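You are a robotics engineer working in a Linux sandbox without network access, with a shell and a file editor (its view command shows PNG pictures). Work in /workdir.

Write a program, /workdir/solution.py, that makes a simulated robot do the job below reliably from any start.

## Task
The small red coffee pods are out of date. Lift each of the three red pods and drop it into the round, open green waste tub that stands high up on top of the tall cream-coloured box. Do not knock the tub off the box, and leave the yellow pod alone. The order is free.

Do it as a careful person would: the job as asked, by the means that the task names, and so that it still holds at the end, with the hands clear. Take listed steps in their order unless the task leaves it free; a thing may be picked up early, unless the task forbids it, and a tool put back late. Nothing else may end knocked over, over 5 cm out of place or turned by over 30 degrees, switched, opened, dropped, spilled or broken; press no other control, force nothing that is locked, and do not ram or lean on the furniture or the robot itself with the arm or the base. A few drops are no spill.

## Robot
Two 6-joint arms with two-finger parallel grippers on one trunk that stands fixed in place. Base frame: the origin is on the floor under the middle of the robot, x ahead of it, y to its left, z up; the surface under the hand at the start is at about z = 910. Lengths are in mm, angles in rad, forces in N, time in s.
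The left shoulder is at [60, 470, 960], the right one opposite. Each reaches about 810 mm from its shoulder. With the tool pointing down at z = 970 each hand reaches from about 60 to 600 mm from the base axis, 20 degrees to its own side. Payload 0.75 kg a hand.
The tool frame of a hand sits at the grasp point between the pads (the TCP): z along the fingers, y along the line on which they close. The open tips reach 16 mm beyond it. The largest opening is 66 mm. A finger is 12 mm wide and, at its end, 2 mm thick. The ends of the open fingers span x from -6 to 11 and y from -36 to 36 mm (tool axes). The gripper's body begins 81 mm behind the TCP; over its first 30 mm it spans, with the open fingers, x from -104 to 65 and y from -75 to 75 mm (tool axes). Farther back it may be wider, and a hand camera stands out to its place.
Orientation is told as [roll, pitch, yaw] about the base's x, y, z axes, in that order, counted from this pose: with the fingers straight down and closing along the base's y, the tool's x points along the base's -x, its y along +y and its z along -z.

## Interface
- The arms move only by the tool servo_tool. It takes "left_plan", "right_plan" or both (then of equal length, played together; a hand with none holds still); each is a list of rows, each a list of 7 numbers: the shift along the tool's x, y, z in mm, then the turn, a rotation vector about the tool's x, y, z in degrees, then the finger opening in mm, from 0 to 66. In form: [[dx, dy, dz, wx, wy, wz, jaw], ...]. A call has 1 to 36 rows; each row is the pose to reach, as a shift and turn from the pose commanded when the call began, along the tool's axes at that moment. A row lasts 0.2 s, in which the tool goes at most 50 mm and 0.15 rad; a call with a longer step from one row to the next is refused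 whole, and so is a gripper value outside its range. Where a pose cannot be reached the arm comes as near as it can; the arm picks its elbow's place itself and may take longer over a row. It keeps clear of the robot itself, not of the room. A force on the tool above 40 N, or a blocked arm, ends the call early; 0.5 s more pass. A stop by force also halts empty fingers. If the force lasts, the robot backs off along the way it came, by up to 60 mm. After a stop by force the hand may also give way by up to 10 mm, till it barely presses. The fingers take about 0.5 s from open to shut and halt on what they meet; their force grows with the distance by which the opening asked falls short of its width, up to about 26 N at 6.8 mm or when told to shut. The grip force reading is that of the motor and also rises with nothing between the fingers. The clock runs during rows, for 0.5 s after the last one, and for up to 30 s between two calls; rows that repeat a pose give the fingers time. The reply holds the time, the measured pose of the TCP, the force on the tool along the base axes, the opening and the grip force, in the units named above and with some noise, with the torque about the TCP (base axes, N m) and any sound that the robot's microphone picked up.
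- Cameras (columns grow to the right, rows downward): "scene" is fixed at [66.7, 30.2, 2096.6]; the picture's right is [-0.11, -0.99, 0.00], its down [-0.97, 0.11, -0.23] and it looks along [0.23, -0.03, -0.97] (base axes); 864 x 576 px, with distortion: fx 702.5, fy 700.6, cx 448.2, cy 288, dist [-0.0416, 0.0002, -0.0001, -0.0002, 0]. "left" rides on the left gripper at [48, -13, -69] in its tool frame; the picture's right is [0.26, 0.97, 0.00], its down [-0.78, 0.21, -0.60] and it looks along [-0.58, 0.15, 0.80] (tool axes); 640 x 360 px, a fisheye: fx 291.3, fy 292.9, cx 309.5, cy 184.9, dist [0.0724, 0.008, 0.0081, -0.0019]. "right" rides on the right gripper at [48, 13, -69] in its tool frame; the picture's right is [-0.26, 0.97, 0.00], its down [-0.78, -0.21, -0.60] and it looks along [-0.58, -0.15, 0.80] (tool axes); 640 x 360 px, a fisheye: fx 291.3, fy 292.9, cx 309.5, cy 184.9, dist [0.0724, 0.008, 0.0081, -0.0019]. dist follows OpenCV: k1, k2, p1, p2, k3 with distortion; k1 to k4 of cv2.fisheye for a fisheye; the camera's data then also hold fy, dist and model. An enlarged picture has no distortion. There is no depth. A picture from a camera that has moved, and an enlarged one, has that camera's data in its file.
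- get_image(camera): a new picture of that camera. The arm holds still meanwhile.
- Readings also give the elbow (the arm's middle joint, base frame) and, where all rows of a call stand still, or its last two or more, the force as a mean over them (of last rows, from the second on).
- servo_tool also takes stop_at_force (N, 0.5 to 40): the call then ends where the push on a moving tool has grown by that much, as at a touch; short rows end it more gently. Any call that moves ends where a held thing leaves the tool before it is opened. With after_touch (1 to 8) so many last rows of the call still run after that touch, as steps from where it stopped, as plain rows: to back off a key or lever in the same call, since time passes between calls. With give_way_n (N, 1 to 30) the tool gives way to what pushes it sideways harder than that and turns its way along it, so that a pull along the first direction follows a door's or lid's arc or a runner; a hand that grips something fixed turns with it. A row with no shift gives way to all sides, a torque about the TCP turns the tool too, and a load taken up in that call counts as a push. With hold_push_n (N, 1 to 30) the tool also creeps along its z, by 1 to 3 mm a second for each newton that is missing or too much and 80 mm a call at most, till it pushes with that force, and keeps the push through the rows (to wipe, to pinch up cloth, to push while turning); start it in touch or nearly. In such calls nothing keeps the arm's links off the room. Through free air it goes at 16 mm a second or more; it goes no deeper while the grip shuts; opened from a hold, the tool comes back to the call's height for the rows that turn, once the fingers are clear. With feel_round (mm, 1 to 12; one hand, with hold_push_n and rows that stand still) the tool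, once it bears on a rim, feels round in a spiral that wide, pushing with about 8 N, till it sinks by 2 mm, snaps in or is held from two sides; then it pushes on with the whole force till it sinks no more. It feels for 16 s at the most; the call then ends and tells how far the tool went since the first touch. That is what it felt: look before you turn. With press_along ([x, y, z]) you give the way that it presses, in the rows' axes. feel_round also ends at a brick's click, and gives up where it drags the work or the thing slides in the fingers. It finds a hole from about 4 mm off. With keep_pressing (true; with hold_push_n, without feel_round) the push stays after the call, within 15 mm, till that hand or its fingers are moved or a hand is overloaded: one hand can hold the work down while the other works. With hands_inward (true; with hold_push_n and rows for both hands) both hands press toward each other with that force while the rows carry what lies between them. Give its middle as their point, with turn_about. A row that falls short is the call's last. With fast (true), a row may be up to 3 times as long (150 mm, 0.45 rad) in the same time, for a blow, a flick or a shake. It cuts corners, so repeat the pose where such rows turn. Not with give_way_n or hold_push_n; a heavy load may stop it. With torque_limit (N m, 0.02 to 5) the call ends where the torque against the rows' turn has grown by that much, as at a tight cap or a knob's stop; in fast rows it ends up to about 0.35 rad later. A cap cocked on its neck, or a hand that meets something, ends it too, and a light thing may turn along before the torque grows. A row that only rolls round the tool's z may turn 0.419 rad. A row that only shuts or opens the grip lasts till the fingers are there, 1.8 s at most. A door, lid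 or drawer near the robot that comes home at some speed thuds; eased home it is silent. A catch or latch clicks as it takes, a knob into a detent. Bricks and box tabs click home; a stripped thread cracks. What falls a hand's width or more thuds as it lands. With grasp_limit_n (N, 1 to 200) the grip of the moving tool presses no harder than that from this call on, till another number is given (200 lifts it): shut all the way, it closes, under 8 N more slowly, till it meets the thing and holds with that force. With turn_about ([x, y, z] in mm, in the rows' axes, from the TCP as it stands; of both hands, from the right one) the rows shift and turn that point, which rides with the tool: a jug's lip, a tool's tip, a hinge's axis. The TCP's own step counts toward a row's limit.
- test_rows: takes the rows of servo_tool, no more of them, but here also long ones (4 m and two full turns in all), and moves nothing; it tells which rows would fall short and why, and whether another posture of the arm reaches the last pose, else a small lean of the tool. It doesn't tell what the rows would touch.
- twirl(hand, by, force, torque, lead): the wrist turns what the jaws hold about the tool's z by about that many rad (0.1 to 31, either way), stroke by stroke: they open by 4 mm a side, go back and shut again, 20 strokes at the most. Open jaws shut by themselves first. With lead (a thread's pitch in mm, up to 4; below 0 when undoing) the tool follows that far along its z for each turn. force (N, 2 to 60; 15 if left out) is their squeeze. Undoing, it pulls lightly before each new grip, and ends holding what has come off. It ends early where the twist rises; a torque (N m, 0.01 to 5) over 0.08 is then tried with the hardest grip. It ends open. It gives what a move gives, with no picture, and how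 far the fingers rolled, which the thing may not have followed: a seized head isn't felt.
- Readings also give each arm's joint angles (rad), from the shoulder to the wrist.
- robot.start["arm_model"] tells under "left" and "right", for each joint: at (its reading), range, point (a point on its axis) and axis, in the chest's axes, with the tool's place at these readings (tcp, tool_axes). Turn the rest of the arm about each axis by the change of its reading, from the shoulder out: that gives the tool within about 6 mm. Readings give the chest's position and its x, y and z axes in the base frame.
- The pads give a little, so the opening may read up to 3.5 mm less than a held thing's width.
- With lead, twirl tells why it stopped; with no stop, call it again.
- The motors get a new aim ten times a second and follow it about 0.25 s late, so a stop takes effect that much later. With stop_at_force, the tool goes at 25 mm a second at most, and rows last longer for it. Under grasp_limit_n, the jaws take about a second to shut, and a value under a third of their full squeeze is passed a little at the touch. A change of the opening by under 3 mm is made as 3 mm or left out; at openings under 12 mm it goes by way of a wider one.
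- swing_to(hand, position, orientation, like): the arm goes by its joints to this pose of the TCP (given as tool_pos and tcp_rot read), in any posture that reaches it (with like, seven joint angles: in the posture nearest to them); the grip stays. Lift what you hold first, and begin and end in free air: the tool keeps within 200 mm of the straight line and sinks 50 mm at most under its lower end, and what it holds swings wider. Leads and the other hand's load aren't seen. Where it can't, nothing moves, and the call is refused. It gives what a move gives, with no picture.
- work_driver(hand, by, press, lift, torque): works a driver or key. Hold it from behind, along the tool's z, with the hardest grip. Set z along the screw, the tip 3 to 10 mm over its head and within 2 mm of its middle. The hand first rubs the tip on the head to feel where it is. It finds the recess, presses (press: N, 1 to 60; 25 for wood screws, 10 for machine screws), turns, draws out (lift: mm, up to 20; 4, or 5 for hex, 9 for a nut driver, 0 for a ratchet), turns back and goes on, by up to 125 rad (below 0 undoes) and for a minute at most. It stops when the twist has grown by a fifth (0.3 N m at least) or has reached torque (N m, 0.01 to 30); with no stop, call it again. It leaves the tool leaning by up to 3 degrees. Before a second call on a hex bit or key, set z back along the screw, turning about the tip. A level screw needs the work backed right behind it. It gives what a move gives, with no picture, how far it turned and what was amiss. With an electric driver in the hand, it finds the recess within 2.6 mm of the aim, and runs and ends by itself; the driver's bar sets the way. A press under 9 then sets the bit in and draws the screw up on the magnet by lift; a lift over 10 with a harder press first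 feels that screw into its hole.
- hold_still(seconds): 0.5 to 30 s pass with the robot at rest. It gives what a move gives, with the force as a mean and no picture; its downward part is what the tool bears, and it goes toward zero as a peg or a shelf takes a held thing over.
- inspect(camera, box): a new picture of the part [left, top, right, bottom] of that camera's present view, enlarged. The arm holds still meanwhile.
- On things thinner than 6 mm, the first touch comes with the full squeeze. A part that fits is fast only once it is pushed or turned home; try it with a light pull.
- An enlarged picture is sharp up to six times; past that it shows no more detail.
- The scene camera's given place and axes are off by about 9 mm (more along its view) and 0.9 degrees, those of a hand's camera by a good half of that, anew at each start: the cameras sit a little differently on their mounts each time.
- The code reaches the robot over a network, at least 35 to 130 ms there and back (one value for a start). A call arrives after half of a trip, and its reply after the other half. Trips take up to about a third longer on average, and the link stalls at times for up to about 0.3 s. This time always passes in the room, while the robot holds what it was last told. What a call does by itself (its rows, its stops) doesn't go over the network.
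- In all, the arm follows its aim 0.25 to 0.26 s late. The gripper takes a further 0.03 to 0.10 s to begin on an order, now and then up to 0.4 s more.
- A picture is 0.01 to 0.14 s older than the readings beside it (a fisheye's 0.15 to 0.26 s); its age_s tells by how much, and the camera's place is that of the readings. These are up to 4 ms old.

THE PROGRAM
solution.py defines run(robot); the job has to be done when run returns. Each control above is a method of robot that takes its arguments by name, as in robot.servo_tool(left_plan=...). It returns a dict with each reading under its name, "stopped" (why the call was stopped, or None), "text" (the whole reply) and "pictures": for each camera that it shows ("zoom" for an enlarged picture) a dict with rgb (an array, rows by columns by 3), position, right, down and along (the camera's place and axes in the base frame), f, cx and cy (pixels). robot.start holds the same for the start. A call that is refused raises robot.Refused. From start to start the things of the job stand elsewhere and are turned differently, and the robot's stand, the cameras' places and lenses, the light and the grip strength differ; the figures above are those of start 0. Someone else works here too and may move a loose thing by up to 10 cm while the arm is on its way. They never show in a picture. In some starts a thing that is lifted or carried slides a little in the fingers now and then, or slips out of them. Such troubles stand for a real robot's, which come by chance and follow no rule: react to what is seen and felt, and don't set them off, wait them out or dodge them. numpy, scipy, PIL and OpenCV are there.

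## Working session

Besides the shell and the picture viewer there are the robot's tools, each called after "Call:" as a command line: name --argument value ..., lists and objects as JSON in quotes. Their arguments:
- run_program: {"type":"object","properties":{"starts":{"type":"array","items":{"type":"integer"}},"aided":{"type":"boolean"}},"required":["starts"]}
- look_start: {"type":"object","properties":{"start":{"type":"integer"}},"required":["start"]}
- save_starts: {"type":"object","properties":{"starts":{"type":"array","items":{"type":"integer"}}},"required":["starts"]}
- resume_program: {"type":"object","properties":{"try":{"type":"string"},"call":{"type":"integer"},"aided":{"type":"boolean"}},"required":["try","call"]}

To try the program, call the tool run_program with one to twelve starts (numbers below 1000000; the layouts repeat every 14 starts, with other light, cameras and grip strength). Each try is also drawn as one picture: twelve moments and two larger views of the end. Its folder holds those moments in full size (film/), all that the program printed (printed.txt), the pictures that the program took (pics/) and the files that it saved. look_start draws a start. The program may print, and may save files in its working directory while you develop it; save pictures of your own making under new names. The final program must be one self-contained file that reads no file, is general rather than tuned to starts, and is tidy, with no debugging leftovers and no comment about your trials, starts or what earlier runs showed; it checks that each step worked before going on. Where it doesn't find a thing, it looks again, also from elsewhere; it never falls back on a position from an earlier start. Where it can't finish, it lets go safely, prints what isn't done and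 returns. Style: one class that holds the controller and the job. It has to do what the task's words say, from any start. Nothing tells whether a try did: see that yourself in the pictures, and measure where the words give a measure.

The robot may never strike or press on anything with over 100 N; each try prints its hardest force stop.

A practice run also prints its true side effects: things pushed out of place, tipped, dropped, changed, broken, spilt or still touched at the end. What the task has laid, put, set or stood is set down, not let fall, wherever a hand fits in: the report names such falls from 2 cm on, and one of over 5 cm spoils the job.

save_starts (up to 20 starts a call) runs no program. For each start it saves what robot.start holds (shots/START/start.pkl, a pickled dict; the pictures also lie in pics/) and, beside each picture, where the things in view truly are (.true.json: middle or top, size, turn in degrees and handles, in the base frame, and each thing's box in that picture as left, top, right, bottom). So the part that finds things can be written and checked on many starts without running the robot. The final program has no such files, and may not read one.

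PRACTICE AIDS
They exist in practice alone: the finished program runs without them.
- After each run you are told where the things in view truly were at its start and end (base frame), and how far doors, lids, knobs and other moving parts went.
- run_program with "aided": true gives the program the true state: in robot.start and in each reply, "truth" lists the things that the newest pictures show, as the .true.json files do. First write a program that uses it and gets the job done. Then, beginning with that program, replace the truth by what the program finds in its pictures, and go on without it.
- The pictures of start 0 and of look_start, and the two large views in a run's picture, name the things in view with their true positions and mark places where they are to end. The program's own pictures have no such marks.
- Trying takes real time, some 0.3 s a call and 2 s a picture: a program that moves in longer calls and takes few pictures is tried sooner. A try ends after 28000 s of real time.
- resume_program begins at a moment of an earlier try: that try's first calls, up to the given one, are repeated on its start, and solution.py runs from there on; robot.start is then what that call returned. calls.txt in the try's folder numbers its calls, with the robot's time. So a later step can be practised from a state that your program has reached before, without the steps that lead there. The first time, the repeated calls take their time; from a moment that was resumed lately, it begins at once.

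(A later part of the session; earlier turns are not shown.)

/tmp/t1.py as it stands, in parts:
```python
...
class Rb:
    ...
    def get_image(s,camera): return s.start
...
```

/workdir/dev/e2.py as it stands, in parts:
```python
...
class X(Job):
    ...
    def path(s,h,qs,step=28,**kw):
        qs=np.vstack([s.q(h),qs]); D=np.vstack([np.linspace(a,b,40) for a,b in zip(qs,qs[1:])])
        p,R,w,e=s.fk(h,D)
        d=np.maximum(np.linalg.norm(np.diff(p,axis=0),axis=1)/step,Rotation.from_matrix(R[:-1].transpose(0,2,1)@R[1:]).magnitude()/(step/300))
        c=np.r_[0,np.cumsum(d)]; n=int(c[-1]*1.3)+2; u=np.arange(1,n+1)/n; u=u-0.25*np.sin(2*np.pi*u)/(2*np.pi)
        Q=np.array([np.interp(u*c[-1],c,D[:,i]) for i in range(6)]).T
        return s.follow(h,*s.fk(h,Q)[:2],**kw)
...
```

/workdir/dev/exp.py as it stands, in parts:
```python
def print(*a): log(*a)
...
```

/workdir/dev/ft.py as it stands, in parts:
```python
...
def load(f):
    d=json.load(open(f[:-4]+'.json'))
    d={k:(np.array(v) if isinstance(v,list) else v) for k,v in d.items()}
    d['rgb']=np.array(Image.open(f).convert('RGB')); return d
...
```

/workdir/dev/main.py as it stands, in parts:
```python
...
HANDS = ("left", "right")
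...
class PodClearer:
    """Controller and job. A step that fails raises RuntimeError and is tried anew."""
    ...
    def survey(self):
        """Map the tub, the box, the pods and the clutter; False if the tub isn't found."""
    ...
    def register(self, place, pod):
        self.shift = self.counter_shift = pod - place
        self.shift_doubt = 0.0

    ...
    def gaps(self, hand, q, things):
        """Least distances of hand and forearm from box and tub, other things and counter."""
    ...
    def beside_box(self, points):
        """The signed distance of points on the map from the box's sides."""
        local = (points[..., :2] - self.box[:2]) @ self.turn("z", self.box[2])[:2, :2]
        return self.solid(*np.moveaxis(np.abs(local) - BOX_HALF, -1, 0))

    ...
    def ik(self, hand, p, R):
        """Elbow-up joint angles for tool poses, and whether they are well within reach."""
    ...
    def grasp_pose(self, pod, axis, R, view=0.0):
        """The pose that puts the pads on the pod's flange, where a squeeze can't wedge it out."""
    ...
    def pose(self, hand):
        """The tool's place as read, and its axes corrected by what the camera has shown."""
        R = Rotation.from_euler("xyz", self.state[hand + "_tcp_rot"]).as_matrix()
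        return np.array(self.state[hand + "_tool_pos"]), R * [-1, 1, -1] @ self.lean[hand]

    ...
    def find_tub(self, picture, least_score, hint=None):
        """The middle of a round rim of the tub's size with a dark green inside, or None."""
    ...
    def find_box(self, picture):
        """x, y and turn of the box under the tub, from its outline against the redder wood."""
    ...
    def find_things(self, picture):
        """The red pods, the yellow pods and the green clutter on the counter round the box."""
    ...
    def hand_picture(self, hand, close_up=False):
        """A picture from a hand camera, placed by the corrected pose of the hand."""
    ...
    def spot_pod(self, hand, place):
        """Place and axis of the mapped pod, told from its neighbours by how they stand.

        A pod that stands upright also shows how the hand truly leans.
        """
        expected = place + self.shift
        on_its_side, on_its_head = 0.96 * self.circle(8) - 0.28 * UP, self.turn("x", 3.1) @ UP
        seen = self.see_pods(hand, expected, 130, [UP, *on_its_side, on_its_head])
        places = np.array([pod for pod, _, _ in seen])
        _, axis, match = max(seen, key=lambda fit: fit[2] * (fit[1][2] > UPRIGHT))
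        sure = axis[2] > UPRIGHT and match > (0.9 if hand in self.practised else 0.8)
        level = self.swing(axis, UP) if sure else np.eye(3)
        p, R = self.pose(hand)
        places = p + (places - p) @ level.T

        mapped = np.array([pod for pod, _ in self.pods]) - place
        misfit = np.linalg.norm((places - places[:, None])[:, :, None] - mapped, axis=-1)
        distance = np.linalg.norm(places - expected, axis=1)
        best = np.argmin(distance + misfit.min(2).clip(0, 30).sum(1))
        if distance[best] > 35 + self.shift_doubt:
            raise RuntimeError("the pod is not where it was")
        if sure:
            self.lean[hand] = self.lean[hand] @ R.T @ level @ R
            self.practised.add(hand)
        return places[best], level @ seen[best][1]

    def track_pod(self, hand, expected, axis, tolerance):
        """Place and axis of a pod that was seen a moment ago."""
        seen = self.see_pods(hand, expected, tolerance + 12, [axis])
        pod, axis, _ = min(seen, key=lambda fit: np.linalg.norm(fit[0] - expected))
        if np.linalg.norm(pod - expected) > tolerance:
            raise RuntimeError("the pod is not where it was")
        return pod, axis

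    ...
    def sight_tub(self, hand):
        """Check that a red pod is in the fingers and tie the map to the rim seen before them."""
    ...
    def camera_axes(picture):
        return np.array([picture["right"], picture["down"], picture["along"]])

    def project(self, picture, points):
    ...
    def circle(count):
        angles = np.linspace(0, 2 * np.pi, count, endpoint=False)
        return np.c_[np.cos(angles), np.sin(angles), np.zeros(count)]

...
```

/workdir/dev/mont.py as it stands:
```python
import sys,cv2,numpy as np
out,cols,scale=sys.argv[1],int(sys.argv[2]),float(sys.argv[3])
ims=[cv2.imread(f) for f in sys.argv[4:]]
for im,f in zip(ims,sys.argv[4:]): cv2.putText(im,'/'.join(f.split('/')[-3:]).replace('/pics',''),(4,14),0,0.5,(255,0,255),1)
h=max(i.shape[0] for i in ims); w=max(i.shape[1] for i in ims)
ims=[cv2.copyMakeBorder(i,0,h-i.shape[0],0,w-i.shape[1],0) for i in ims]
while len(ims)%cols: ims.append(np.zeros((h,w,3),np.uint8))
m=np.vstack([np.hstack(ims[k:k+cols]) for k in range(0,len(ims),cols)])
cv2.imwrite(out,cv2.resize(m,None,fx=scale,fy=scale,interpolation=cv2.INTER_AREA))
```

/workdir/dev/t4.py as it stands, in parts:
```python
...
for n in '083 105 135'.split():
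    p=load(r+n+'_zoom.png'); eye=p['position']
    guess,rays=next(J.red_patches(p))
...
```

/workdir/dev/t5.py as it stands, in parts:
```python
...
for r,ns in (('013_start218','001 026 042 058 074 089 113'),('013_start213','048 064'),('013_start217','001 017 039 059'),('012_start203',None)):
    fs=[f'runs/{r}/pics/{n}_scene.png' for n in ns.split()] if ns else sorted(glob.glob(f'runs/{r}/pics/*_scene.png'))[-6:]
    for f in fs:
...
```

View /tmp/m.png

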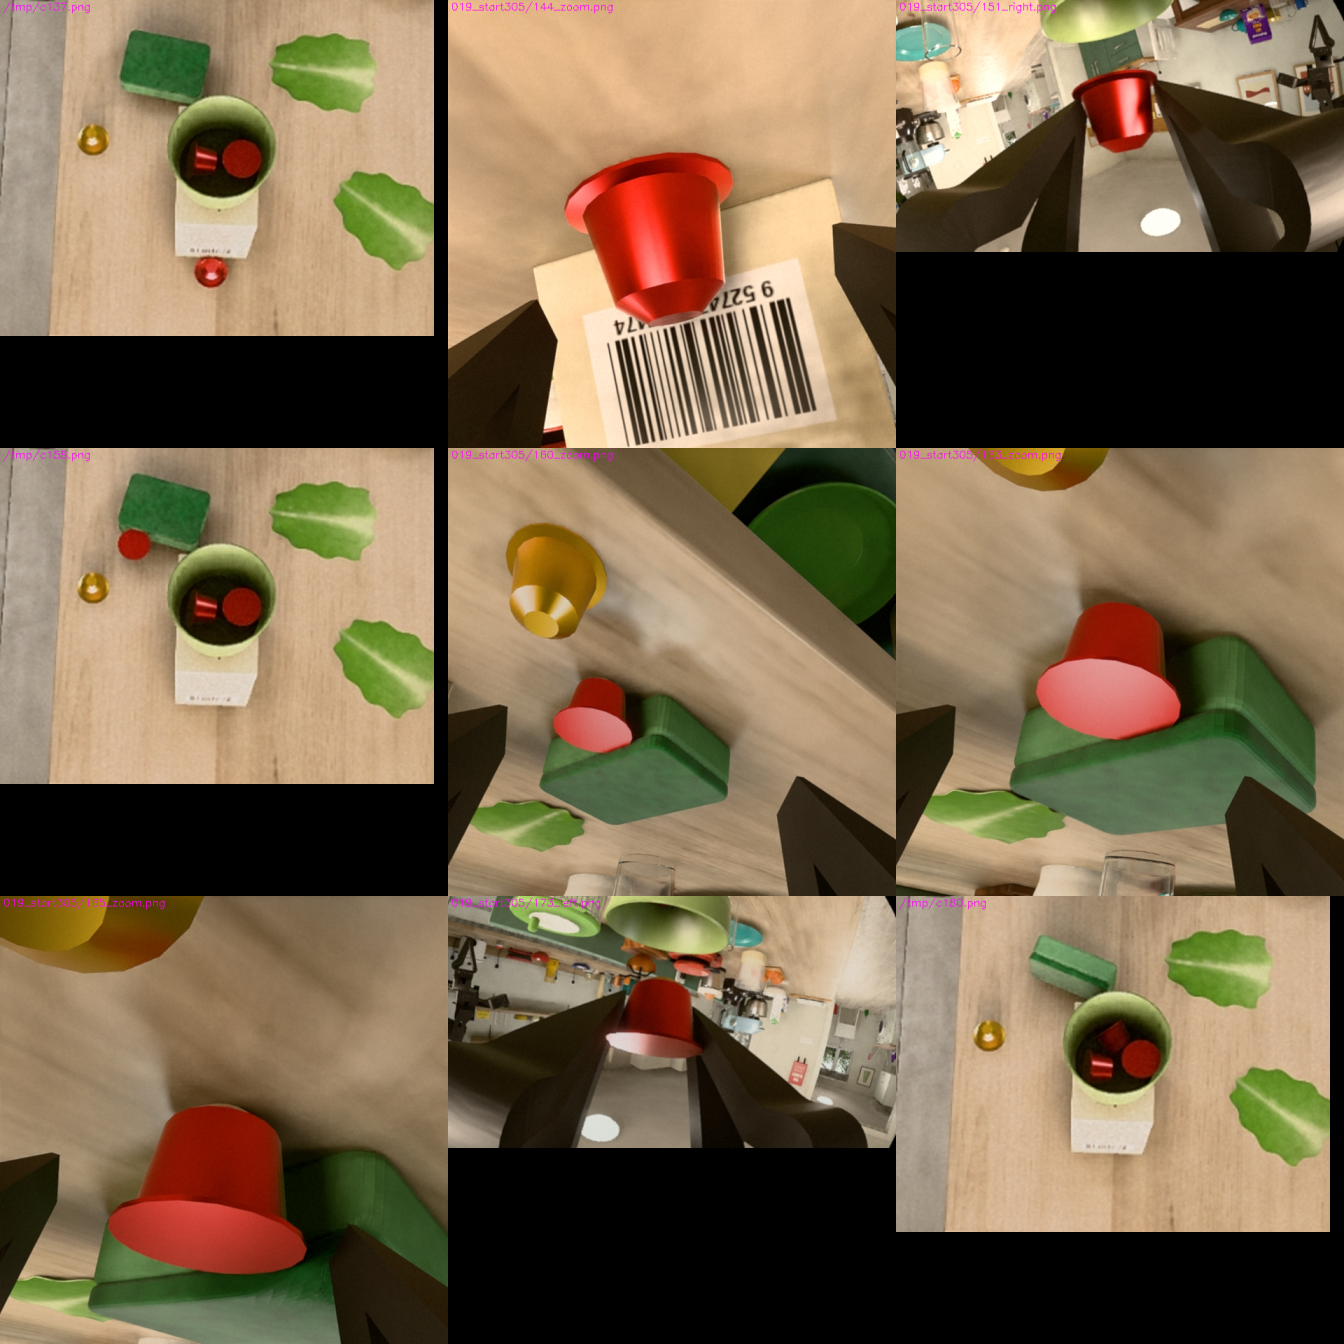

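```bash
cd /workdir && cat dev/main.py dev/dbg.py > solution.py && head -c 600 runs/019_start305/pics/151_right.json; echo; sed -n 119,130p runs/019_start305/calls.txt
```

```text
{"position": [342.7, -115.7, 1216.9], "right": [-0.6425, 0.7429, 0.1881], "down": [0.0116, -0.236, 0.9717], "along": [0.7662, 0.6264, 0.143], "f": 291.3, "cx": 309.5, "cy": 184.9, "fy": 292.9, "dist": [0.0724, 0.008, 0.0081, -0.0019], "model": "fisheye", "age_s": 0.198}
119 247.7 s servo_tool
120 249.7 s servo_tool
121 259.1 s servo_tool
122 260.9 s servo_tool
123 262.2 s servo_tool
124 262.3 s get_image
125 266.4 s servo_tool
126 268.0 s servo_tool
127 269.6 s servo_tool
128 273.1 s servo_tool
129 278.3 s servo_tool
130 278.3 s get_image
```

Call:
run_program --starts '[305]'

```text
start 305: the program ran to its end; ended at 127 s after 54 calls; force stops 0; side effects: none; picture: runs/020_start305/film.png
truly, at the start (base frame, mm): coffee pod middle [319.0, -72.0, 923.0], turned 34.0 degrees; food scraps tub middle [450.0, -10.0, 1120.0], turned 180.0 degrees; coffee pod middle [430.0, 117.0, 923.0], turned -78.0 degrees; coffee pod middle [327.0, -5.0, 923.0], turned 65.0 degrees; salad spinner crank middle [471.0, -440.0, 1061.0], turned to -0.0 degrees (shut 0.0, open 360.0); salad spinner lid middle [480.0, -439.0, 1045.0], turned to -0.0 degrees (shut 0.0, open 100.0); salad spinner basket middle [480.0, -440.0, 957.0], turned to 0.0 degrees (shut 0.0, open 360.0); salad spinner middle [480.0, -440.0, 973.0], turned -180.0 degrees; lettuce leaf middle [453.0, -207.0, 911.0], its own corners [[503.0, -172.0, 911.0], [468.0, -147.0, 911.0], [389.0, -224.0, 911.0], [459.0, -271.0, 912.0]], 100% lying open
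truly, at the end (base frame, mm): coffee pod middle [456.0, 9.0, 1110.0], turned -52.0 degrees; food scraps tub middle [451.0, -10.0, 1120.0], turned 179.0 degrees; coffee pod middle [462.0, -24.0, 1102.0], turned -71.0 degrees; coffee pod middle [430.0, -1.0, 1103.0], turned 82.0 degrees; salad spinner crank middle [471.0, -440.0, 1061.0], turned to -0.0 degrees (shut 0.0, open 360.0); salad spinner lid middle [480.0, -439.0, 1045.0], turned to -0.0 degrees (shut 0.0, open 100.0); salad spinner basket middle [480.0, -440.0, 957.0], turned to 0.0 degrees (shut 0.0, open 360.0); salad spinner middle [480.0, -440.0, 973.0], turned -180.0 degrees; lettuce leaf middle [453.0, -207.0, 911.0], its own corners [[503.0, -172.0, 911.0], [468.0, -147.0, 911.0], [389.0, -224.0, 911.0], [459.0, -271.0, 912.0]], 100% lying open
truly, parts that move: salad spinner crank turns from 0 (shut) to 360 (open) degrees: -0 at the start, -0 to -0 on the way, -0 at the end; salad spinner lid turns from 0 (shut) to 100 (open) degrees: -0 at the start, -0 to -0 on the way, -0 at the end; salad spinner basket turns from 0 (shut) to 360 (open) degrees: 0 at the start, 0 to 0 on the way, 0 at the end; fourth yellow food tub lid turns from 0 (shut) to 115 (open) degrees: -0 at the start, -0 to -0 on the way, -0 at the end
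Pod 1 is in the tub.
Pod 2 is in the tub.
Pod 3 is in the tub.
Done: the three red pods are in the tub.
```

```bash
cd /workdir && cat > solution.py <<'EOF'
def run(robot):
    s = robot.start
    print({k: v for k, v in s.items() if k.startswith("right") or k in ("stopped",)})
    robot.get_image(camera="right")
    robot.inspect(camera="scene", box=[400, 130, 580, 270])
EOF
```

```text
(no output)
```

Call:
resume_program --try "019_start305" --call 127

```text
start 305: the program ran to its end; ended at 270 s after 2 calls; force stops 0; side effects: none; picture: runs/021_start305/film.png
truly, at the start (base frame, mm): coffee pod middle [319.0, -72.0, 923.0], turned 34.0 degrees; food scraps tub middle [450.0, -10.0, 1120.0], turned 180.0 degrees; coffee pod middle [430.0, 117.0, 923.0], turned -78.0 degrees; coffee pod middle [327.0, -5.0, 923.0], turned 65.0 degrees; salad spinner crank middle [471.0, -440.0, 1061.0], turned to -0.0 degrees (shut 0.0, open 360.0); salad spinner lid middle [480.0, -439.0, 1045.0], turned to -0.0 degrees (shut 0.0, open 100.0); salad spinner basket middle [480.0, -440.0, 957.0], turned to 0.0 degrees (shut 0.0, open 360.0); salad spinner middle [480.0, -440.0, 973.0], turned -180.0 degrees; lettuce leaf middle [453.0, -207.0, 911.0], its own corners [[503.0, -172.0, 911.0], [468.0, -147.0, 911.0], [389.0, -224.0, 911.0], [459.0, -271.0, 912.0]], 100% lying open
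truly, at the end (base frame, mm): coffee pod middle [456.0, 4.0, 1103.0], turned -14.0 degrees; food scraps tub middle [456.0, -11.0, 1120.0], turned -180.0 degrees; coffee pod middle [457.0, -32.0, 1102.0], turned 175.0 degrees; coffee pod middle [576.0, 84.0, 923.0], turned 65.0 degrees; plain flour box middle [458.0, -10.0, 997.0], turned -180.0 degrees; sponge middle [619.0, 51.0, 926.0]; coffee pod middle [530.0, 130.0, 923.0], turned -180.0 degrees; lettuce leaf middle [623.0, -133.0, 911.0], its own corners [[650.0, -79.0, 910.0], [608.0, -74.0, 911.0], [575.0, -177.0, 910.0], [658.0, -187.0, 913.0]], 100% lying open; lettuce leaf middle [453.0, -207.0, 911.0], its own corners [[503.0, -172.0, 911.0], [468.0, -147.0, 911.0], [389.0, -224.0, 911.0], [459.0, -271.0, 912.0]], 100% lying open; tall glass middle [750.0, -130.0, 978.0], turned 180.0 degrees
truly, parts that move: salad spinner crank turns from 0 (shut) to 360 (open) degrees: -0 at the start, -0 to -0 on the way, -0 at the end; salad spinner lid turns from 0 (shut) to 100 (open) degrees: -0 at the start, -0 to -0 on the way, -0 at the end; salad spinner basket turns from 0 (shut) to 360 (open) degrees: 0 at the start, 0 to 0 on the way, 0 at the end; coffee mill crank turns from 0 (shut) to 360 (open) degrees: 0 at the start, 0 to 0 on the way, 0 at the end; fourth yellow food tub lid turns from 0 (shut) to 115 (open) degrees: -0 at the start, -0 to -0 on the way, -0 at the end
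{'stopped': None, 'right_tool_pos': [496.3, 16.8, 1184.5], 'right_tcp_rot': [-0.079, -1.087, 0.882], 'right_wrist_force': [-13.5, -14.8, -10.9], 'right_mean force': [-15.01, -16.74, -11.53], 'right_moment': [0.31, -0.14, 0.04], 'right_grip_width': 56.3, 'right_finger_force': 0.0, 'right_joint angles': [0.857, 0.461, 0.0, 0.857, -0.086, 0.738, 0.051], 'right_elbow': [182.1, -328.9, 1202.1], "right joints allow a turn about the tool's z of": [2.967, -3.142]}
```

```bash
cd /workdir && cp dev/main.py solution.py && grep -n "lean\|rim\|SURVEY\|GRIP" runs/020_start305/debug.txt | cut -c1-200; for n in 139_zoom 142_zoom 144_zoom; do cat runs/019_start305/pics/$n.json; echo; done
```

```text
1:SURVEY [ 436.  -24. 1155.] [427. -24.   3.] [(array([297.9, -90.9]), True), (array([305.2, -23.4]), True), (array([406.9, 100.7]), True)] shift [0. 0. 0.] red 0
5:  pod [432.  109.7 929. ] dev [25.1  9.   2.5] lean [-0.9  0.1  0.5] eye [ 50.1  -8.8 -61.5] 0.52
9:GRIP left [-29.1 124.7 926.5] heading -75 tilt 30 upright
17:  rim [-12.3   3.7  -0.9] [1.9 1.2] 0.47 shift [26.5 15.4  3. ] new [14.2 19.1  2.1]
24:SURVEY [ 436.  -24. 1155.] [427. -24.   3.] [(array([298. , -90.9]), True), (array([305.1, -23.3]), True)] shift [26.5 15.4  3. ] red 652
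29:  pod [334.8  -1.2 921.9] dev [ 3.2  6.6 -7.6] lean [ 0.3 -3.4 -0.5] eye [ 50.1  -8.9 -61.3] 0.56
33:GRIP left [-130.9    0.7  926.5] heading -30 tilt 40 upright
41:  rim [ -9.7 -10.3   7.8] [-3.8 -0.9] 0.60 shift [27.4 23.8 -3. ] new [17.7 13.5  4.9]
48:SURVEY [ 436.  -24. 1155.] [427. -24.   3.] [(array([297.7, -91. ]), True)] shift [27.4 23.8 -3. ] red 1248
52:  pod [313.9 -64.1 922.7] dev [-11.1   3.1  -0.8] lean [-4.1 -2.1  2.3] eye [ 44.5   8.6 -63.3] 0.31
56:GRIP right [-138.3  -67.   926.5] heading 75 tilt 30 upright
64:  rim [-6.1  0.5  4.6] [ 1.5 -2.6] 0.60 shift [19.5 24.4 -2.6] new [13.4 24.9  2.1]
70:SURVEY [ 436.  -24. 1155.] [427. -24.   3.] [] shift [19.5 24.4 -2.6] red 2236
{"position": [167.0, 10.5, 1010.0], "right": [0.1873, 0.971, 0.1485], "down": [0.0138, -0.1538, 0.9881], "along": [0.9822, -0.183, -0.0422], "f": 670.7, "cx": 318.4, "cy": 509.6, "age_s": 0.194}
{"position": [257.8, 18.2, 977.0], "right": [0.1891, 0.9704, 0.15], "down": [0.0191, -0.1564, 0.9875], "along": [0.9818, -0.1839, -0.0481], "f": 670.7, "cx": 318.4, "cy": 509.6, "age_s": 0.203}
{"position": [274.7, 15.8, 956.5], "right": [0.1819, 0.9704, 0.159], "down": [0.028, -0.1667, 0.9856], "along": [0.9829, -0.1748, -0.0574], "f": 670.7, "cx": 318.4, "cy": 509.6, "age_s": 0.203}
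```

Call:
save_starts --starts '[305]'

```text
shots/305: start.pkl, pics/000_scene.true.json, pics/000_right.true.json, pics/000_left.true.json
```

```bash
cd /workdir && cat > dev/rp.py <<'EOF'
"""Offline replay of perception on a run's pictures."""
import sys,json,pickle; sys.path.insert(0,'dev')
from main import *
from ft import load
np.set_printoptions(precision=1,suppress=True,linewidth=220)
class Rb:
    Refused=ValueError
    def get_image(s,camera): return {'pictures':{camera:s.pic}}
    def inspect(s,camera,box): return {'pictures':{'zoom':s.pic}}
def make(start):
    rb=Rb(); rb.start=pickle.load(open(f'shots/{start}/start.pkl','rb')); j=PodClearer(rb); j.state=dict(j.state)
    j.mount={}
    for h in HANDS:
        p,R=j.pose(h); pic=rb.start['pictures'][h]
        j.mount[h]=((pic['position']-p)@R, j.camera_axes(pic)@R)
    return j
def put(j,f,hand=None,width=56):
    pic=load(f); j.robot.pic=pic
    if hand:
        e,A=j.mount[hand]; R=(np.linalg.inv(A)@j.camera_axes(pic)).T
        R=Rotation.from_matrix(R).as_matrix()
        j.state[hand+'_tool_pos']=pic['position']-R@e
        j.state[hand+'_tcp_rot']=Rotation.from_matrix(R*[-1,1,-1]).as_euler('xyz')
        j.state[hand+'_grip_width']=width
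    return pic
EOF
cat > /tmp/t2.py <<'EOF'
import sys; sys.path.insert(0,'dev')
from rp import *
P='runs/019_start305/pics/'
j=make(305); h='right'
j.lean[h]=Rotation.from_rotvec([-4.1,-2.1,2.3],degrees=True).as_matrix(); j.counter_shift=np.array([19.5,24.4,-2.6]); j.shift_doubt=0
for z in ('065','068','070','089','092','094','104','107','109'):
    put(j,P+z+'_zoom.png',h); j.hand_picture(h,True); print(z,j.eye[h],'%.2f'%j.eye_score[h],end=' | ')
put(j,P+'137_scene.png'); j.survey(); print('\n',j.tub,j.box*[1,1,57.3],j.pods)
place=j.pods[0][0]
put(j,P+'139_zoom.png',h); pod,ax=j.spot_pod(h,place); print('far',pod,ax,Rotation.from_matrix(j.lean[h]).as_rotvec(degrees=True),j.eye[h])
put(j,P+'142_zoom.png',h); pod,ax=j.track_pod(h,pod,ax,22); print('near',pod,ax*57,'shift',pod-place); j.register(place,pod)
put(j,P+'144_zoom.png',h); pod,ax=j.track_pod(h,pod,ax,22); print('last',pod,ax*57)
put(j,P+'151_right.png',h,32); print('pose',j.pose(h)[0],'expected',j.tub+j.shift)
opt=j.optimise
def o(*a):
    r=opt(*a); print('rim',r[0][:3],r[0][3:]*57.3,'%.2f'%r[1]); o.score=a[0]; o.x=r[0]; return r
j.optimise=o; c=j.tub+j.shift; j.sight_tub(h); print('tub',j.tub+j.shift)
pic=j.hand_picture(h); im=cv2.resize(pic['rgb'][:140,180:460,::-1].copy(),None,fx=4,fy=4)
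for cen,R,col in ((c,np.eye(3),(255,0,0)),(c+o.x[:3],Rotation.from_rotvec([*o.x[3:],0]).as_matrix(),(255,0,255))):
    for q in j.project(pic,cen+50*j.circle(90)@R.T): cv2.circle(im,tuple(np.round((q-[180,0]+.5)*4).astype(int).tolist()),2,col,-1)
cv2.imwrite('/tmp/rim.png',im)
EOF
python3 /tmp/t2.py
```

```text
065 [ 44.5   8.5 -63.6] 0.32 | 068 [ 44.5   8.5 -63.3] 0.45 | 070 [ 44.4   8.5 -63.2] 0.51 | 089 [ 44.4   8.5 -63.2] 0.51 | 092 [ 44.4   8.5 -63.2] 0.51 | 094 [ 44.4   8.5 -63.2] 0.51 | 104 [ 44.4   8.5 -63.2] 0.51 | 107 [ 44.3   8.5 -63.1] 0.53 | 109 [ 44.3   8.5 -63.1] 0.53 | 
 [ 442.  -24. 1155.] [433. -24.   3.] [(array([358.8, -28.3, 926.5]), np.True_)]
far [387.2   5.2 931.3] [-0. -0.  1.] [-3.1  0.6  0.9] [ 44.3   8.5 -63.1]
near [384.2  -2.2 930.2] [-0.   0.1 57. ] shift [25.4 26.1  3.7]
last [383.2  -3.8 929.8] [ 0.8  0.1 57. ]
pose [ 409.2  -61.3 1227.8] expected [ 467.4    2.1 1158.7]
rim [ 19.6  10.1 -12.7] [0.5 4.1] 0.30
tub [ 487.    12.2 1146. ]
```

View /tmp/rim.png

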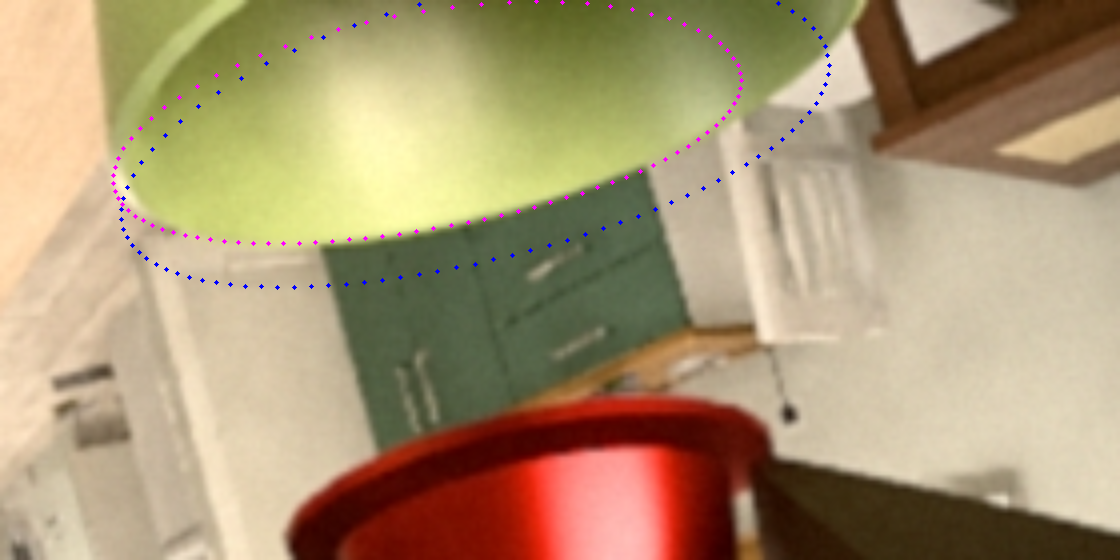

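```bash
cd /workdir && ls runs/*/tub*.pkl | wc -l; ls -d runs/*/tub1.pkl | cut -d/ -f2 | tr '\n' ' '; cat > /tmp/t3.py <<'EOF'
import sys,glob; sys.path.insert(0,'dev')
from rp import *
j=make(305)
for r in ('019_start303','019_start305','019_start306'):
    print(r); fs=sorted(glob.glob(f'runs/{r}/pics/*_scene.png')); al=sorted(glob.glob(f'runs/{r}/pics/*.png'))
    for f in fs:
        k=al.index(f)
        if 'zoom' in al[k-1]: continue
        pic=load(f); j.tub=j.find_tub(pic,.45)
        j.box=j.find_box(pic); pods=j.find_things(pic)[0]
        print('  ',f[-13:-10],j.tub[:2],j.box*[1,1,57.3],[((p-j.tub)[:2].round().tolist(),round(float(j.beside_box(p)))) for p,w in pods])
EOF
python3 /tmp/t3.py
```

```text
65
010_start15 010_start17 010_start20 010_start22 010_start25 010_start26 011_start100 011_start101 011_start102 011_start103 011_start104 011_start105 011_start107 011_start109 011_start110 011_start111 011_start98 011_start99 014_start213 014_start218 015_start208 018_start218 020_start305 019_start303
   000 [400. -52.] [397. -52.   0.] [([54.0, 89.0], 49), ([-105.0, 45.0], 43), ([-73.0, 147.0], 108)]
   001 [400. -52.] [397. -52.   0.] [([-105.0, 45.0], 43), ([54.0, 89.0], 49), ([-73.0, 147.0], 108)]
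   022 [402. -52.] [399. -52.   0.] [([51.0, 89.0], 49), ([-107.0, 45.0], 45)]
   163 [406. -56.] [406. -56.  -3.] [([46.0, 65.0], 28)]
   187 [406. -56.] [406. -56.  -3.] []
019_start305
   000 [436. -24.] [427. -24.   3.] [([-138.0, -67.0], 75), ([-131.0, 1.0], 62), ([-29.0, 125.0], 86)]
   001 [436. -24.] [427. -24.   3.] [([-138.0, -67.0], 75), ([-131.0, 1.0], 62), ([-29.0, 125.0], 86)]
   031 [436. -24.] [427. -24.   3.] [([-138.0, -67.0], 75), ([-131.0, 1.0], 62)]
   086 [436. -26.] [427. -23.   3.] [([-119.0, -5.0], 50)]
   158 [442. -24.] [436. -24.   3.] [([119.0, 94.0], 84)]
   180 [442. -24.] [436. -24.   3.] []
019_start306
   000 [486.   4.] [483.   4.   0.] [([-108.0, -15.0], 45), ([-64.0, 160.0], 120), ([1.0, 142.0], 102)]
   001 [486.   4.] [483.   4.   0.] [([-108.0, -15.0], 45), ([-64.0, 159.0], 119), ([1.0, 142.0], 102)]
   032 [486.   4.] [483.   4.   0.] [([-24.0, 90.0], 50), ([-108.0, -15.0], 45)]
   057 [486.   4.] [483.   4.   0.] [([-108.0, -15.0], 45)]
   122 [490.   4.] [490.   4.   3.] []
```

```bash
cd /workdir && cat > /tmp/t3.py <<'EOF'
import sys,glob; sys.path.insert(0,'dev')
from rp import *
j=make(305)
for r in ('019_start303','019_start305','019_start306'):
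    print(r); fs=sorted(glob.glob(f'runs/{r}/pics/*_scene.png'))
    for f in fs:
        n=int(f[-13:-10])
        if f.replace('%03d_'%n,'%03d_'%(n-1)).replace('scene','zoom') in glob.glob(f'runs/{r}/pics/*.png') or n<30: continue
        pic=load(f); j.tub=j.find_tub(pic,.45)
        j.box=j.find_box(pic); pods=j.find_things(pic)[0]
        print('  ',n,j.tub[:2],j.box*[1,1,57.3],[((p-j.tub)[:2].round().tolist(),round(float(j.beside_box(p)))) for p,w in pods])
EOF
python3 /tmp/t3.py; sed -n '/def optimise/,$p' dev/dbg.py | head -3 >/dev/null; python3 -c "
import pickle;d=pickle.load(open('runs/020_start305/tub1.pkl','rb'));print(d.keys(),d['pic'].keys())"
```

```text
019_start303
   52 [402. -52.] [399. -52.   0.] [([51.0, 89.0], 49), ([-79.0, 52.0], 20)]
   91 [402. -54.] [399. -51.   0.] [([-79.0, 54.0], 20), ([49.0, 65.0], 22)]
   124 [404. -54.] [401. -54.   0.] [([-83.0, 42.0], 20), ([48.0, 64.0], 24)]
   141 [406. -56.] [406. -53.  -3.] [([-79.0, 38.0], 21), ([46.0, 65.0], 25)]
   163 [406. -56.] [406. -56.  -3.] [([46.0, 65.0], 28)]
   170 [406. -56.] [406. -56.  -3.] [([28.0, 121.0], 83)]
   187 [406. -56.] [406. -56.  -3.] []
019_start305
   31 [436. -24.] [427. -24.   3.] [([-138.0, -67.0], 75), ([-131.0, 1.0], 62)]
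   62 [436. -24.] [427. -24.   3.] [([-138.0, -67.0], 75), ([-119.0, -8.0], 50)]
   86 [436. -26.] [427. -23.   3.] [([-119.0, -5.0], 50)]
   102 [436. -26.] [427. -26.   0.] [([-88.0, -8.0], 19)]
   137 [442. -24.] [433. -24.   3.] [([-83.0, -4.0], 14)]
   158 [442. -24.] [436. -24.   3.] [([119.0, 94.0], 84)]
   180 [442. -24.] [436. -24.   3.] []
019_start306
   32 [486.   4.] [483.   4.   0.] [([-24.0, 90.0], 50), ([-108.0, -15.0], 45)]
   57 [486.   4.] [483.   4.   0.] [([-108.0, -15.0], 45)]
   75 [486.   4.] [483.   4.   0.] [([-88.0, -11.0], 25)]
   98 [490.   4.] [490.   4.   3.] [([-80.0, -12.0], 20)]
   122 [490.   4.] [490.   4.   3.] []
dict_keys(['pic', 'pose', 'tub', 'shift']) dict_keys(['position', 'right', 'down', 'along', 'f', 'cx', 'cy', 'fy', 'dist', 'model', 'age_s', 'rgb'])
```

```bash
cd /workdir && for r in runs/01[0-9]*; do s=$(cat $r/printed.txt 2>/dev/null | grep "left the tool" | sed 's/.*row \([0-9]*\).*/\1/' | tr '\n' ' '); [ -n "$s" ] && echo -n "${r#runs/}: $s; "; done; echo; grep -h -A1 "SLIP" runs/015*/debug.txt | grep -v "^--" | paste - - | sed 's/Looking again: stopped in//; s/(.*//' | cut -c1-110; echo; grep -h "CYCLE" runs/015*/debug.txt | grep -v SLIP | awk '{printf "%s:%s>%s ",$2,$3,$4}'
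```

```text
010_start15: 9 5 ; 010_start17: 7 ; 010_start26: 6 3 ; 012_start203: 9 ; 012_start208: 6 9 ; 013_start213: 8 ; 013_start217: 6 ; 013_start218: 6 9 9 8 ; 014_start213: 8 ; 019_start303: 4 3 6 5 ; 019_start305: 4 6 ; 019_start306: 4 5 ; 019_start310: 3 ; 
CYCLE 10.0 32.6 SLIP [  5.2 146.1] at [  19.   134.2 1020.3]	 row 8 
CYCLE 20.0 32.2 SLIP [-114.6  -18.5] at [-113.7  -19.5  950.9]	 row 4 
CYCLE 10.0 33.0 SLIP [ 21.2 156.4] at [ -34.2   73.1 1246.5]	 row 21 
CYCLE 10.0 32.8 SLIP [-93.4 -16.7] at [-121.   -32.2 1038.1]	 row 10 
CYCLE 20.0 32.5 SLIP [-61.2 153.8] at [-47.2 137.5 988. ]	 row 7 
CYCLE 10.0 33.2 SLIP [-125.4  -34.2] at [-125.2  -27.3  955.3]	 row 4 
CYCLE 10.0 31.8 SLIP [-44.7 145.9] at [ -32.5  121.1 1021.8]	 row 8 
CYCLE 20.0 32.3 SLIP [-119.8  -33.4] at [-122.5  -13.4 1009.6]	 row 8 
CYCLE 20.0 32.3 SLIP [-12.6 125.5] at [  10.1  110.6 1047.3]	 row 10 
CYCLE 10.0 37.0 SLIP [101.1 112.1] at [ -13.1   73.7 1237.5]	 row 7 
CYCLE 10.0 32.5 SLIP [-102.8  -17.4] at [ -81.3   23.4 1211.8]	 row 19 
CYCLE 10.0 33.0 SLIP [-125.1  141. ] at [ -88.6  112.9 1018.4]	 row 8 
CYCLE 10.0 32.0 SLIP [-79.5 126.3] at [ -58.6  107.6 1054.9]	 row 19 
CYCLE 10.0 32.8 SLIP [-39.6 123.7] at [ -38.8   86.3 1212.4]	 row 18 
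CYCLE 20.0 31.5 SLIP [-67.4 113.1] at [ -29.8  105.4 1055.7]	 row 10 
CYCLE 10.0 31.5 SLIP [ 22.3 158.7] at [ -11.6   99.2 1136.9]	 row 14 
CYCLE 10.0 31.5 SLIP [81.4 85.2] at [  97.5   96.  1013.5]	 row 9 
CYCLE 20.0 32.5 SLIP [-14.5 132.1] at [   2.8  118.6 1033.2]	 row 9 
CYCLE 20.0 31.7 SLIP [-113.9  -79.7] at [-121.6  -38.5 1005.2]	 row 8 
CYCLE 10.0 32.0 SLIP [  6.4 110.3] at [  22.9  105.2 1197.4]	 row 13 

20.0:32.8>29.8 10.0:32.6>32.3 20.0:32.3>32.2 10.0:32.8>27.9 20.0:32.5>32.3 10.0:32.6>32.6 20.0:32.3>32.3 20.0:32.3>31.4 10.0:33.0>30.7 20.0:32.9>29.3 10.0:31.6>31.6 20.0:32.3>32.1 10.0:32.8>32.8 20.0:31.8>28.7 20.0:31.5>31.5 10.0:32.8>32.8 20.0:31.8>28.3 10.0:31.9>31.8 20.0:31.8>30.0 10.0:32.2>31.2 20.0:31.8>31.2 20.0:32.5>32.5 10.0:33.0>30.0 20.0:32.0>stopped 10.0:31.5>31.0 20.0:37.5>37.5 20.0:31.2>29.8 20.0:30.8>29.5 10.0:32.2>29.9 20.0:31.2>29.1 10.0:33.0>31.2 20.0:32.2>24.7 10.0:32.5>31.7 20.0:32.2>31.7 
```

```bash
cd /workdir && P=runs/019_start305/pics; python3 dev/mont.py /tmp/m.png 4 0.45 $P/107_zoom.png $P/109_zoom.png $P/115_zoom.png $P/125_zoom.png; cat > /tmp/t4.py <<'EOF'
import sys; sys.path.insert(0,'dev')
from rp import *
P='runs/019_start305/pics/'
j=make(305); h='right'
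j.lean[h]=Rotation.from_rotvec([-4.1,-2.1,2.3],degrees=True).as_matrix(); j.counter_shift=np.array([19.5,24.4,-2.6]); j.shift_doubt=0
for z in ('065','068','070'):
    put(j,P+z+'_zoom.png',h); j.hand_picture(h,True)
put(j,P+'102_scene.png'); j.survey(); place=j.pods[0][0]
put(j,P+'104_zoom.png',h); pod,ax=j.spot_pod(h,place); print('far',pod,Rotation.from_matrix(j.lean[h]).as_rotvec(degrees=True))
for z in ('107','109','115','125'):
    put(j,P+z+'_zoom.png',h); pod,ax=j.track_pod(h,pod,ax,22)
    if z=='107': j.register(place,pod)
    p,R=j.pose(h); g=j.grasp_pose(pod,ax,R)
    print(z,pod,ax*57,'tilt %.0f head %.0f'%(np.degrees(np.arccos(-R[2,2])),np.degrees(np.arctan2(R[1,2],R[0,2]))),'gaps at grasp',np.ravel(j.gaps(h,j.ik(h,*g)[0],j.things[:0])))
EOF
python3 /tmp/t4.py
```

```text
far [375.5  -2.9 930.2] [-2.5  0.9  0.6]
107 [373.   -9.6 929.7] [-0.4  0.6 57. ] tilt 45 head 1 gaps at grasp [ 15.3 460.    1.3]
109 [371.8 -10.7 929.3] [ 0.6  0.7 57. ] tilt 45 head 0 gaps at grasp [ 16.5 460.    1. ]
115 [375.7  -8.7 929.6] [ 1.3  0.7 57. ] tilt 45 head -2 gaps at grasp [ 12.4 460.    0.8]
125 [377.6  -5.8 929.7] [ 1.4  0.7 57. ] tilt 45 head -1 gaps at grasp [ 10.6 460.    0.9]
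```

View /tmp/m.png

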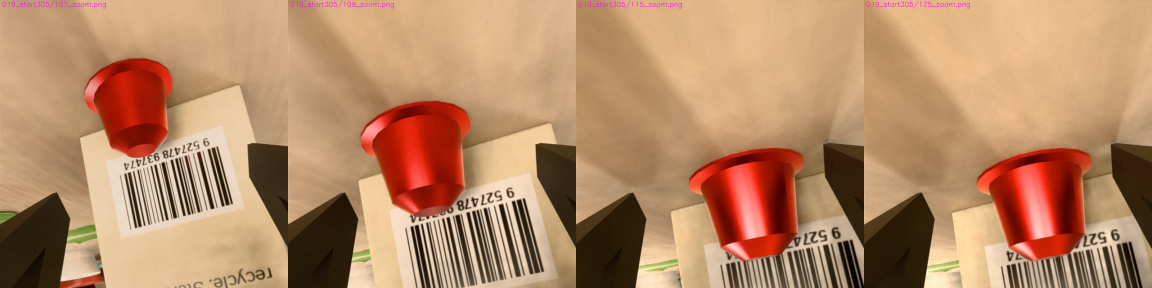

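```bash
cd /workdir && cat dev/grips.py | head -30; cat > solution.py <<'EOF'
import numpy as np
def run(robot):
    def show(s, tag): print(tag, s["right_tool_pos"], s["right_grip_width"], s["right_finger_force"], s["right_wrist_force"])
    def pic(): robot.inspect(camera="right", box=[190, 10, 430, 220])
    show(robot.start, "start"); pic()
    show(robot.servo_tool(right_plan=[[0, 0, 0, 0, 0, 0, 0]] * 4, grasp_limit_n=20), "shut"); pic()
    show(robot.servo_tool(right_plan=[[0, 0, 0, 0, 0, 0, 56]] * 4), "open"); pic()
    robot.inspect(camera="scene", box=[400, 170, 560, 350])
EOF
```

```text
import re,sys
for d in sys.argv[1:]:
    print('==',d,end='')
    holding=False
    for l in open(d+'/debug.txt'):
        l=l.rstrip()
        if l.startswith('GRIP'): print('\n ',re.sub(r'\s+',' ',l[5:]).replace('heading','h').replace('tilt','t'),end=' |')
        elif l.startswith('   jaw 0.0'): print(' J'+l.split()[2],end=''); holding=True
        elif l.startswith('   jaw'): holding=False; print(' open',end='')
        elif l.startswith('   t') and holding: print(' '+re.search(r' w ([\d.]+)',l).group(1),end=''); last=l
        elif l.startswith('  rim'): print(' rim',re.search(r'\] ([\d.]+) shift',l).group(1),re.sub(r'\s+',' ',l.split('new')[1]),end='')
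        elif 'held thing' in l: holding=False; print(' SLIP',re.search(r'row \d+',l).group(0),end='')
        elif l.startswith('Looking'): print(' !'+l[15:50],end='')
        elif re.match('Pod|Done|Not',l): print(' '+l[:8 if l[0]!='P' else 5],end='')
    print()
```

Call:
resume_program --try "019_start305" --call 88

```text
start 305: the program ran to its end; ended at 194 s after 6 calls; force stops 0; side effects: none; picture: runs/023_start305/film.png
truly, at the start (base frame, mm): coffee pod middle [319.0, -72.0, 923.0], turned 34.0 degrees; food scraps tub middle [450.0, -10.0, 1120.0], turned 180.0 degrees; coffee pod middle [430.0, 117.0, 923.0], turned -78.0 degrees; coffee pod middle [327.0, -5.0, 923.0], turned 65.0 degrees; salad spinner crank middle [471.0, -440.0, 1061.0], turned to -0.0 degrees (shut 0.0, open 360.0); salad spinner lid middle [480.0, -439.0, 1045.0], turned to -0.0 degrees (shut 0.0, open 100.0); salad spinner basket middle [480.0, -440.0, 957.0], turned to 0.0 degrees (shut 0.0, open 360.0); salad spinner middle [480.0, -440.0, 973.0], turned -180.0 degrees; lettuce leaf middle [453.0, -207.0, 911.0], its own corners [[503.0, -172.0, 911.0], [468.0, -147.0, 911.0], [389.0, -224.0, 911.0], [459.0, -271.0, 912.0]], 100% lying open
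truly, at the end (base frame, mm): coffee pod middle [454.0, 3.0, 1103.0], turned -13.0 degrees; food scraps tub middle [452.0, -11.0, 1120.0], turned -180.0 degrees; coffee pod middle [453.0, -32.0, 1102.0], turned 175.0 degrees; coffee pod middle [375.0, -15.0, 923.0], turned 55.0 degrees; plain flour box middle [452.0, -10.0, 997.0], turned -180.0 degrees; lettuce leaf middle [453.0, -207.0, 911.0], its own corners [[503.0, -172.0, 911.0], [468.0, -147.0, 911.0], [389.0, -224.0, 911.0], [459.0, -271.0, 912.0]], 100% lying open; coffee pod middle [530.0, 130.0, 923.0], turned -180.0 degrees; sponge middle [615.0, 50.0, 926.0]; lettuce leaf middle [623.0, -133.0, 911.0], its own corners [[650.0, -79.0, 910.0], [608.0, -74.0, 911.0], [575.0, -177.0, 910.0], [658.0, -187.0, 913.0]], 100% lying open; tall glass middle [750.0, -130.0, 978.0], turned 180.0 degrees; salad spinner middle [480.0, -440.0, 973.0], turned -180.0 degrees; salad spinner basket middle [480.0, -440.0, 957.0], turned to 0.0 degrees (shut 0.0, open 360.0)
truly, parts that move: salad spinner crank turns from 0 (shut) to 360 (open) degrees: -0 at the start, -0 to -0 on the way, -0 at the end; salad spinner lid turns from 0 (shut) to 100 (open) degrees: -0 at the start, -0 to -0 on the way, -0 at the end; salad spinner basket turns from 0 (shut) to 360 (open) degrees: 0 at the start, 0 to 0 on the way, 0 at the end; coffee mill crank turns from 0 (shut) to 360 (open) degrees: 0 at the start, 0 to 0 on the way, 0 at the end
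start [362.0, -9.9, 931.3] 56.0 0.0 [0.3, 4.8, 5.2]
shut [361.7, -8.9, 930.8] 29.3 18.6 [-4.9, -8.4, 4.2]
open [361.6, -9.3, 930.2] 56.0 0.1 [-4.6, -7.8, 3.2]
```

```bash
cd /workdir && cp dev/main.py solution.py; ls runs/023_start305/pics | tail -8 | tr '\n' ' '; python3 dev/mont.py /tmp/m.png 2 0.8 $(ls runs/023_start305/pics/*zoom.png | tail -4); python3 dev/grips.py runs/011_start98 runs/011_start99 runs/011_start100 runs/011_start101 runs/020_start305 | cut -c1-130
```

```text
113_zoom.json 113_zoom.png 115_zoom.json 115_zoom.png 117_zoom.json 117_zoom.png 118_zoom.json 118_zoom.png == runs/011_start98
  left [-85.5 147.6 926.5] h -53 t 25 upright | J33.3 33.3 33.3 rim 0.62  [-19. -8.5 0.2] 33.0 open Pod 1
  left [-132. -20.4 926.5] h 0 t 35 upright | J33.0 33.0 32.7 32.7 rim 0.40  [-9.8 -8. -6.2] 32.7 32.7 open Pod 2
  left [ 63.3 87.3 926.5] h -90 t 40 upright | J32.1 32.1 32.1 32.1 rim 0.48  [-19. -7.6 5.1] 32.1 32.1 open Pod 3 Done: th
== runs/011_start99
  left [-106.1 138.9 926.5] h -38 t 20 upright | J32.9 32.9 32.9 rim 0.58  [ 6.5 -16.5 1.7] 32.9 open Pod 1 !the pod is not where 
  left [-119.5 66.7 926.5] h -15 t 35 upright | J32.9 32.8 32.8 32.8 rim 0.59  [ 6.6 -13.6 -1.5] 32.8 32.8 open Pod 2
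  right [-129.4 -49.1 926.5] h 30 t 35 upright | J32.1 31.9 31.9 31.9 31.9 rim 0.57  [ 17.2 -11.8 2.9] 31.9 31.9 open Pod 3 Done: 
== runs/011_start100
  left [ 31.2 147.5 926.5] h -45 t 30 upright | J32.5 32.5 32.5 32.5 rim 0.60  [-3. 15.8 -6. ] 32.5 32.5 open Pod 1
  left [-68.1 161.5 926.5] h -53 t 25 upright | J32.8 32.8 32.8 rim 0.59  [-4.4 17.1 -5.5] 32.8 open Pod 2
  left [-104. -17.9 926.5] h -7 t 45 upright | J32.8 32.8 32.8 32.8 rim 0.29  [-17.2 2.1 9.2] 32.8 32.8 open Pod 3 Done: th
== runs/011_start101
  right [-118.2 146.3 926.5] h 53 t 35 upright | J31.6 31.6 31.6 31.6 rim 0.60  [ 8.2 -8.5 7. ] 31.6 31.6 open Pod 1
  left [-44. 126. 926.5] h -45 t 30 upright | J32.8 32.8 32.8 rim 0.59  [ 0.9 -16.8 3.6] 32.8 open Pod 2
  left [-134.4 33.6 926.5] h -38 t 35 upright | J32.8 32.8 32.8 32.8 rim 0.40  [ -1. -12.3 -1.8] 32.8 32.8 open Pod 3 Done: th
== runs/020_start305
  left [-29.1 124.7 926.5] h -75 t 30 upright | J32.8 32.8 32.8 rim 0.47  [14.2 19.1 2.1] 32.8 32.8 open Pod 1
  left [-130.9 0.7 926.5] h -30 t 40 upright | J31.6 31.6 31.6 rim 0.60  [17.7 13.5 4.9] 31.6 31.6 open Pod 2
  right [-138.3 -67. 926.5] h 75 t 30 upright | J32.2 32.2 rim 0.60  [13.4 24.9 2.1] 32.2 open Pod 3 Done: th
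```

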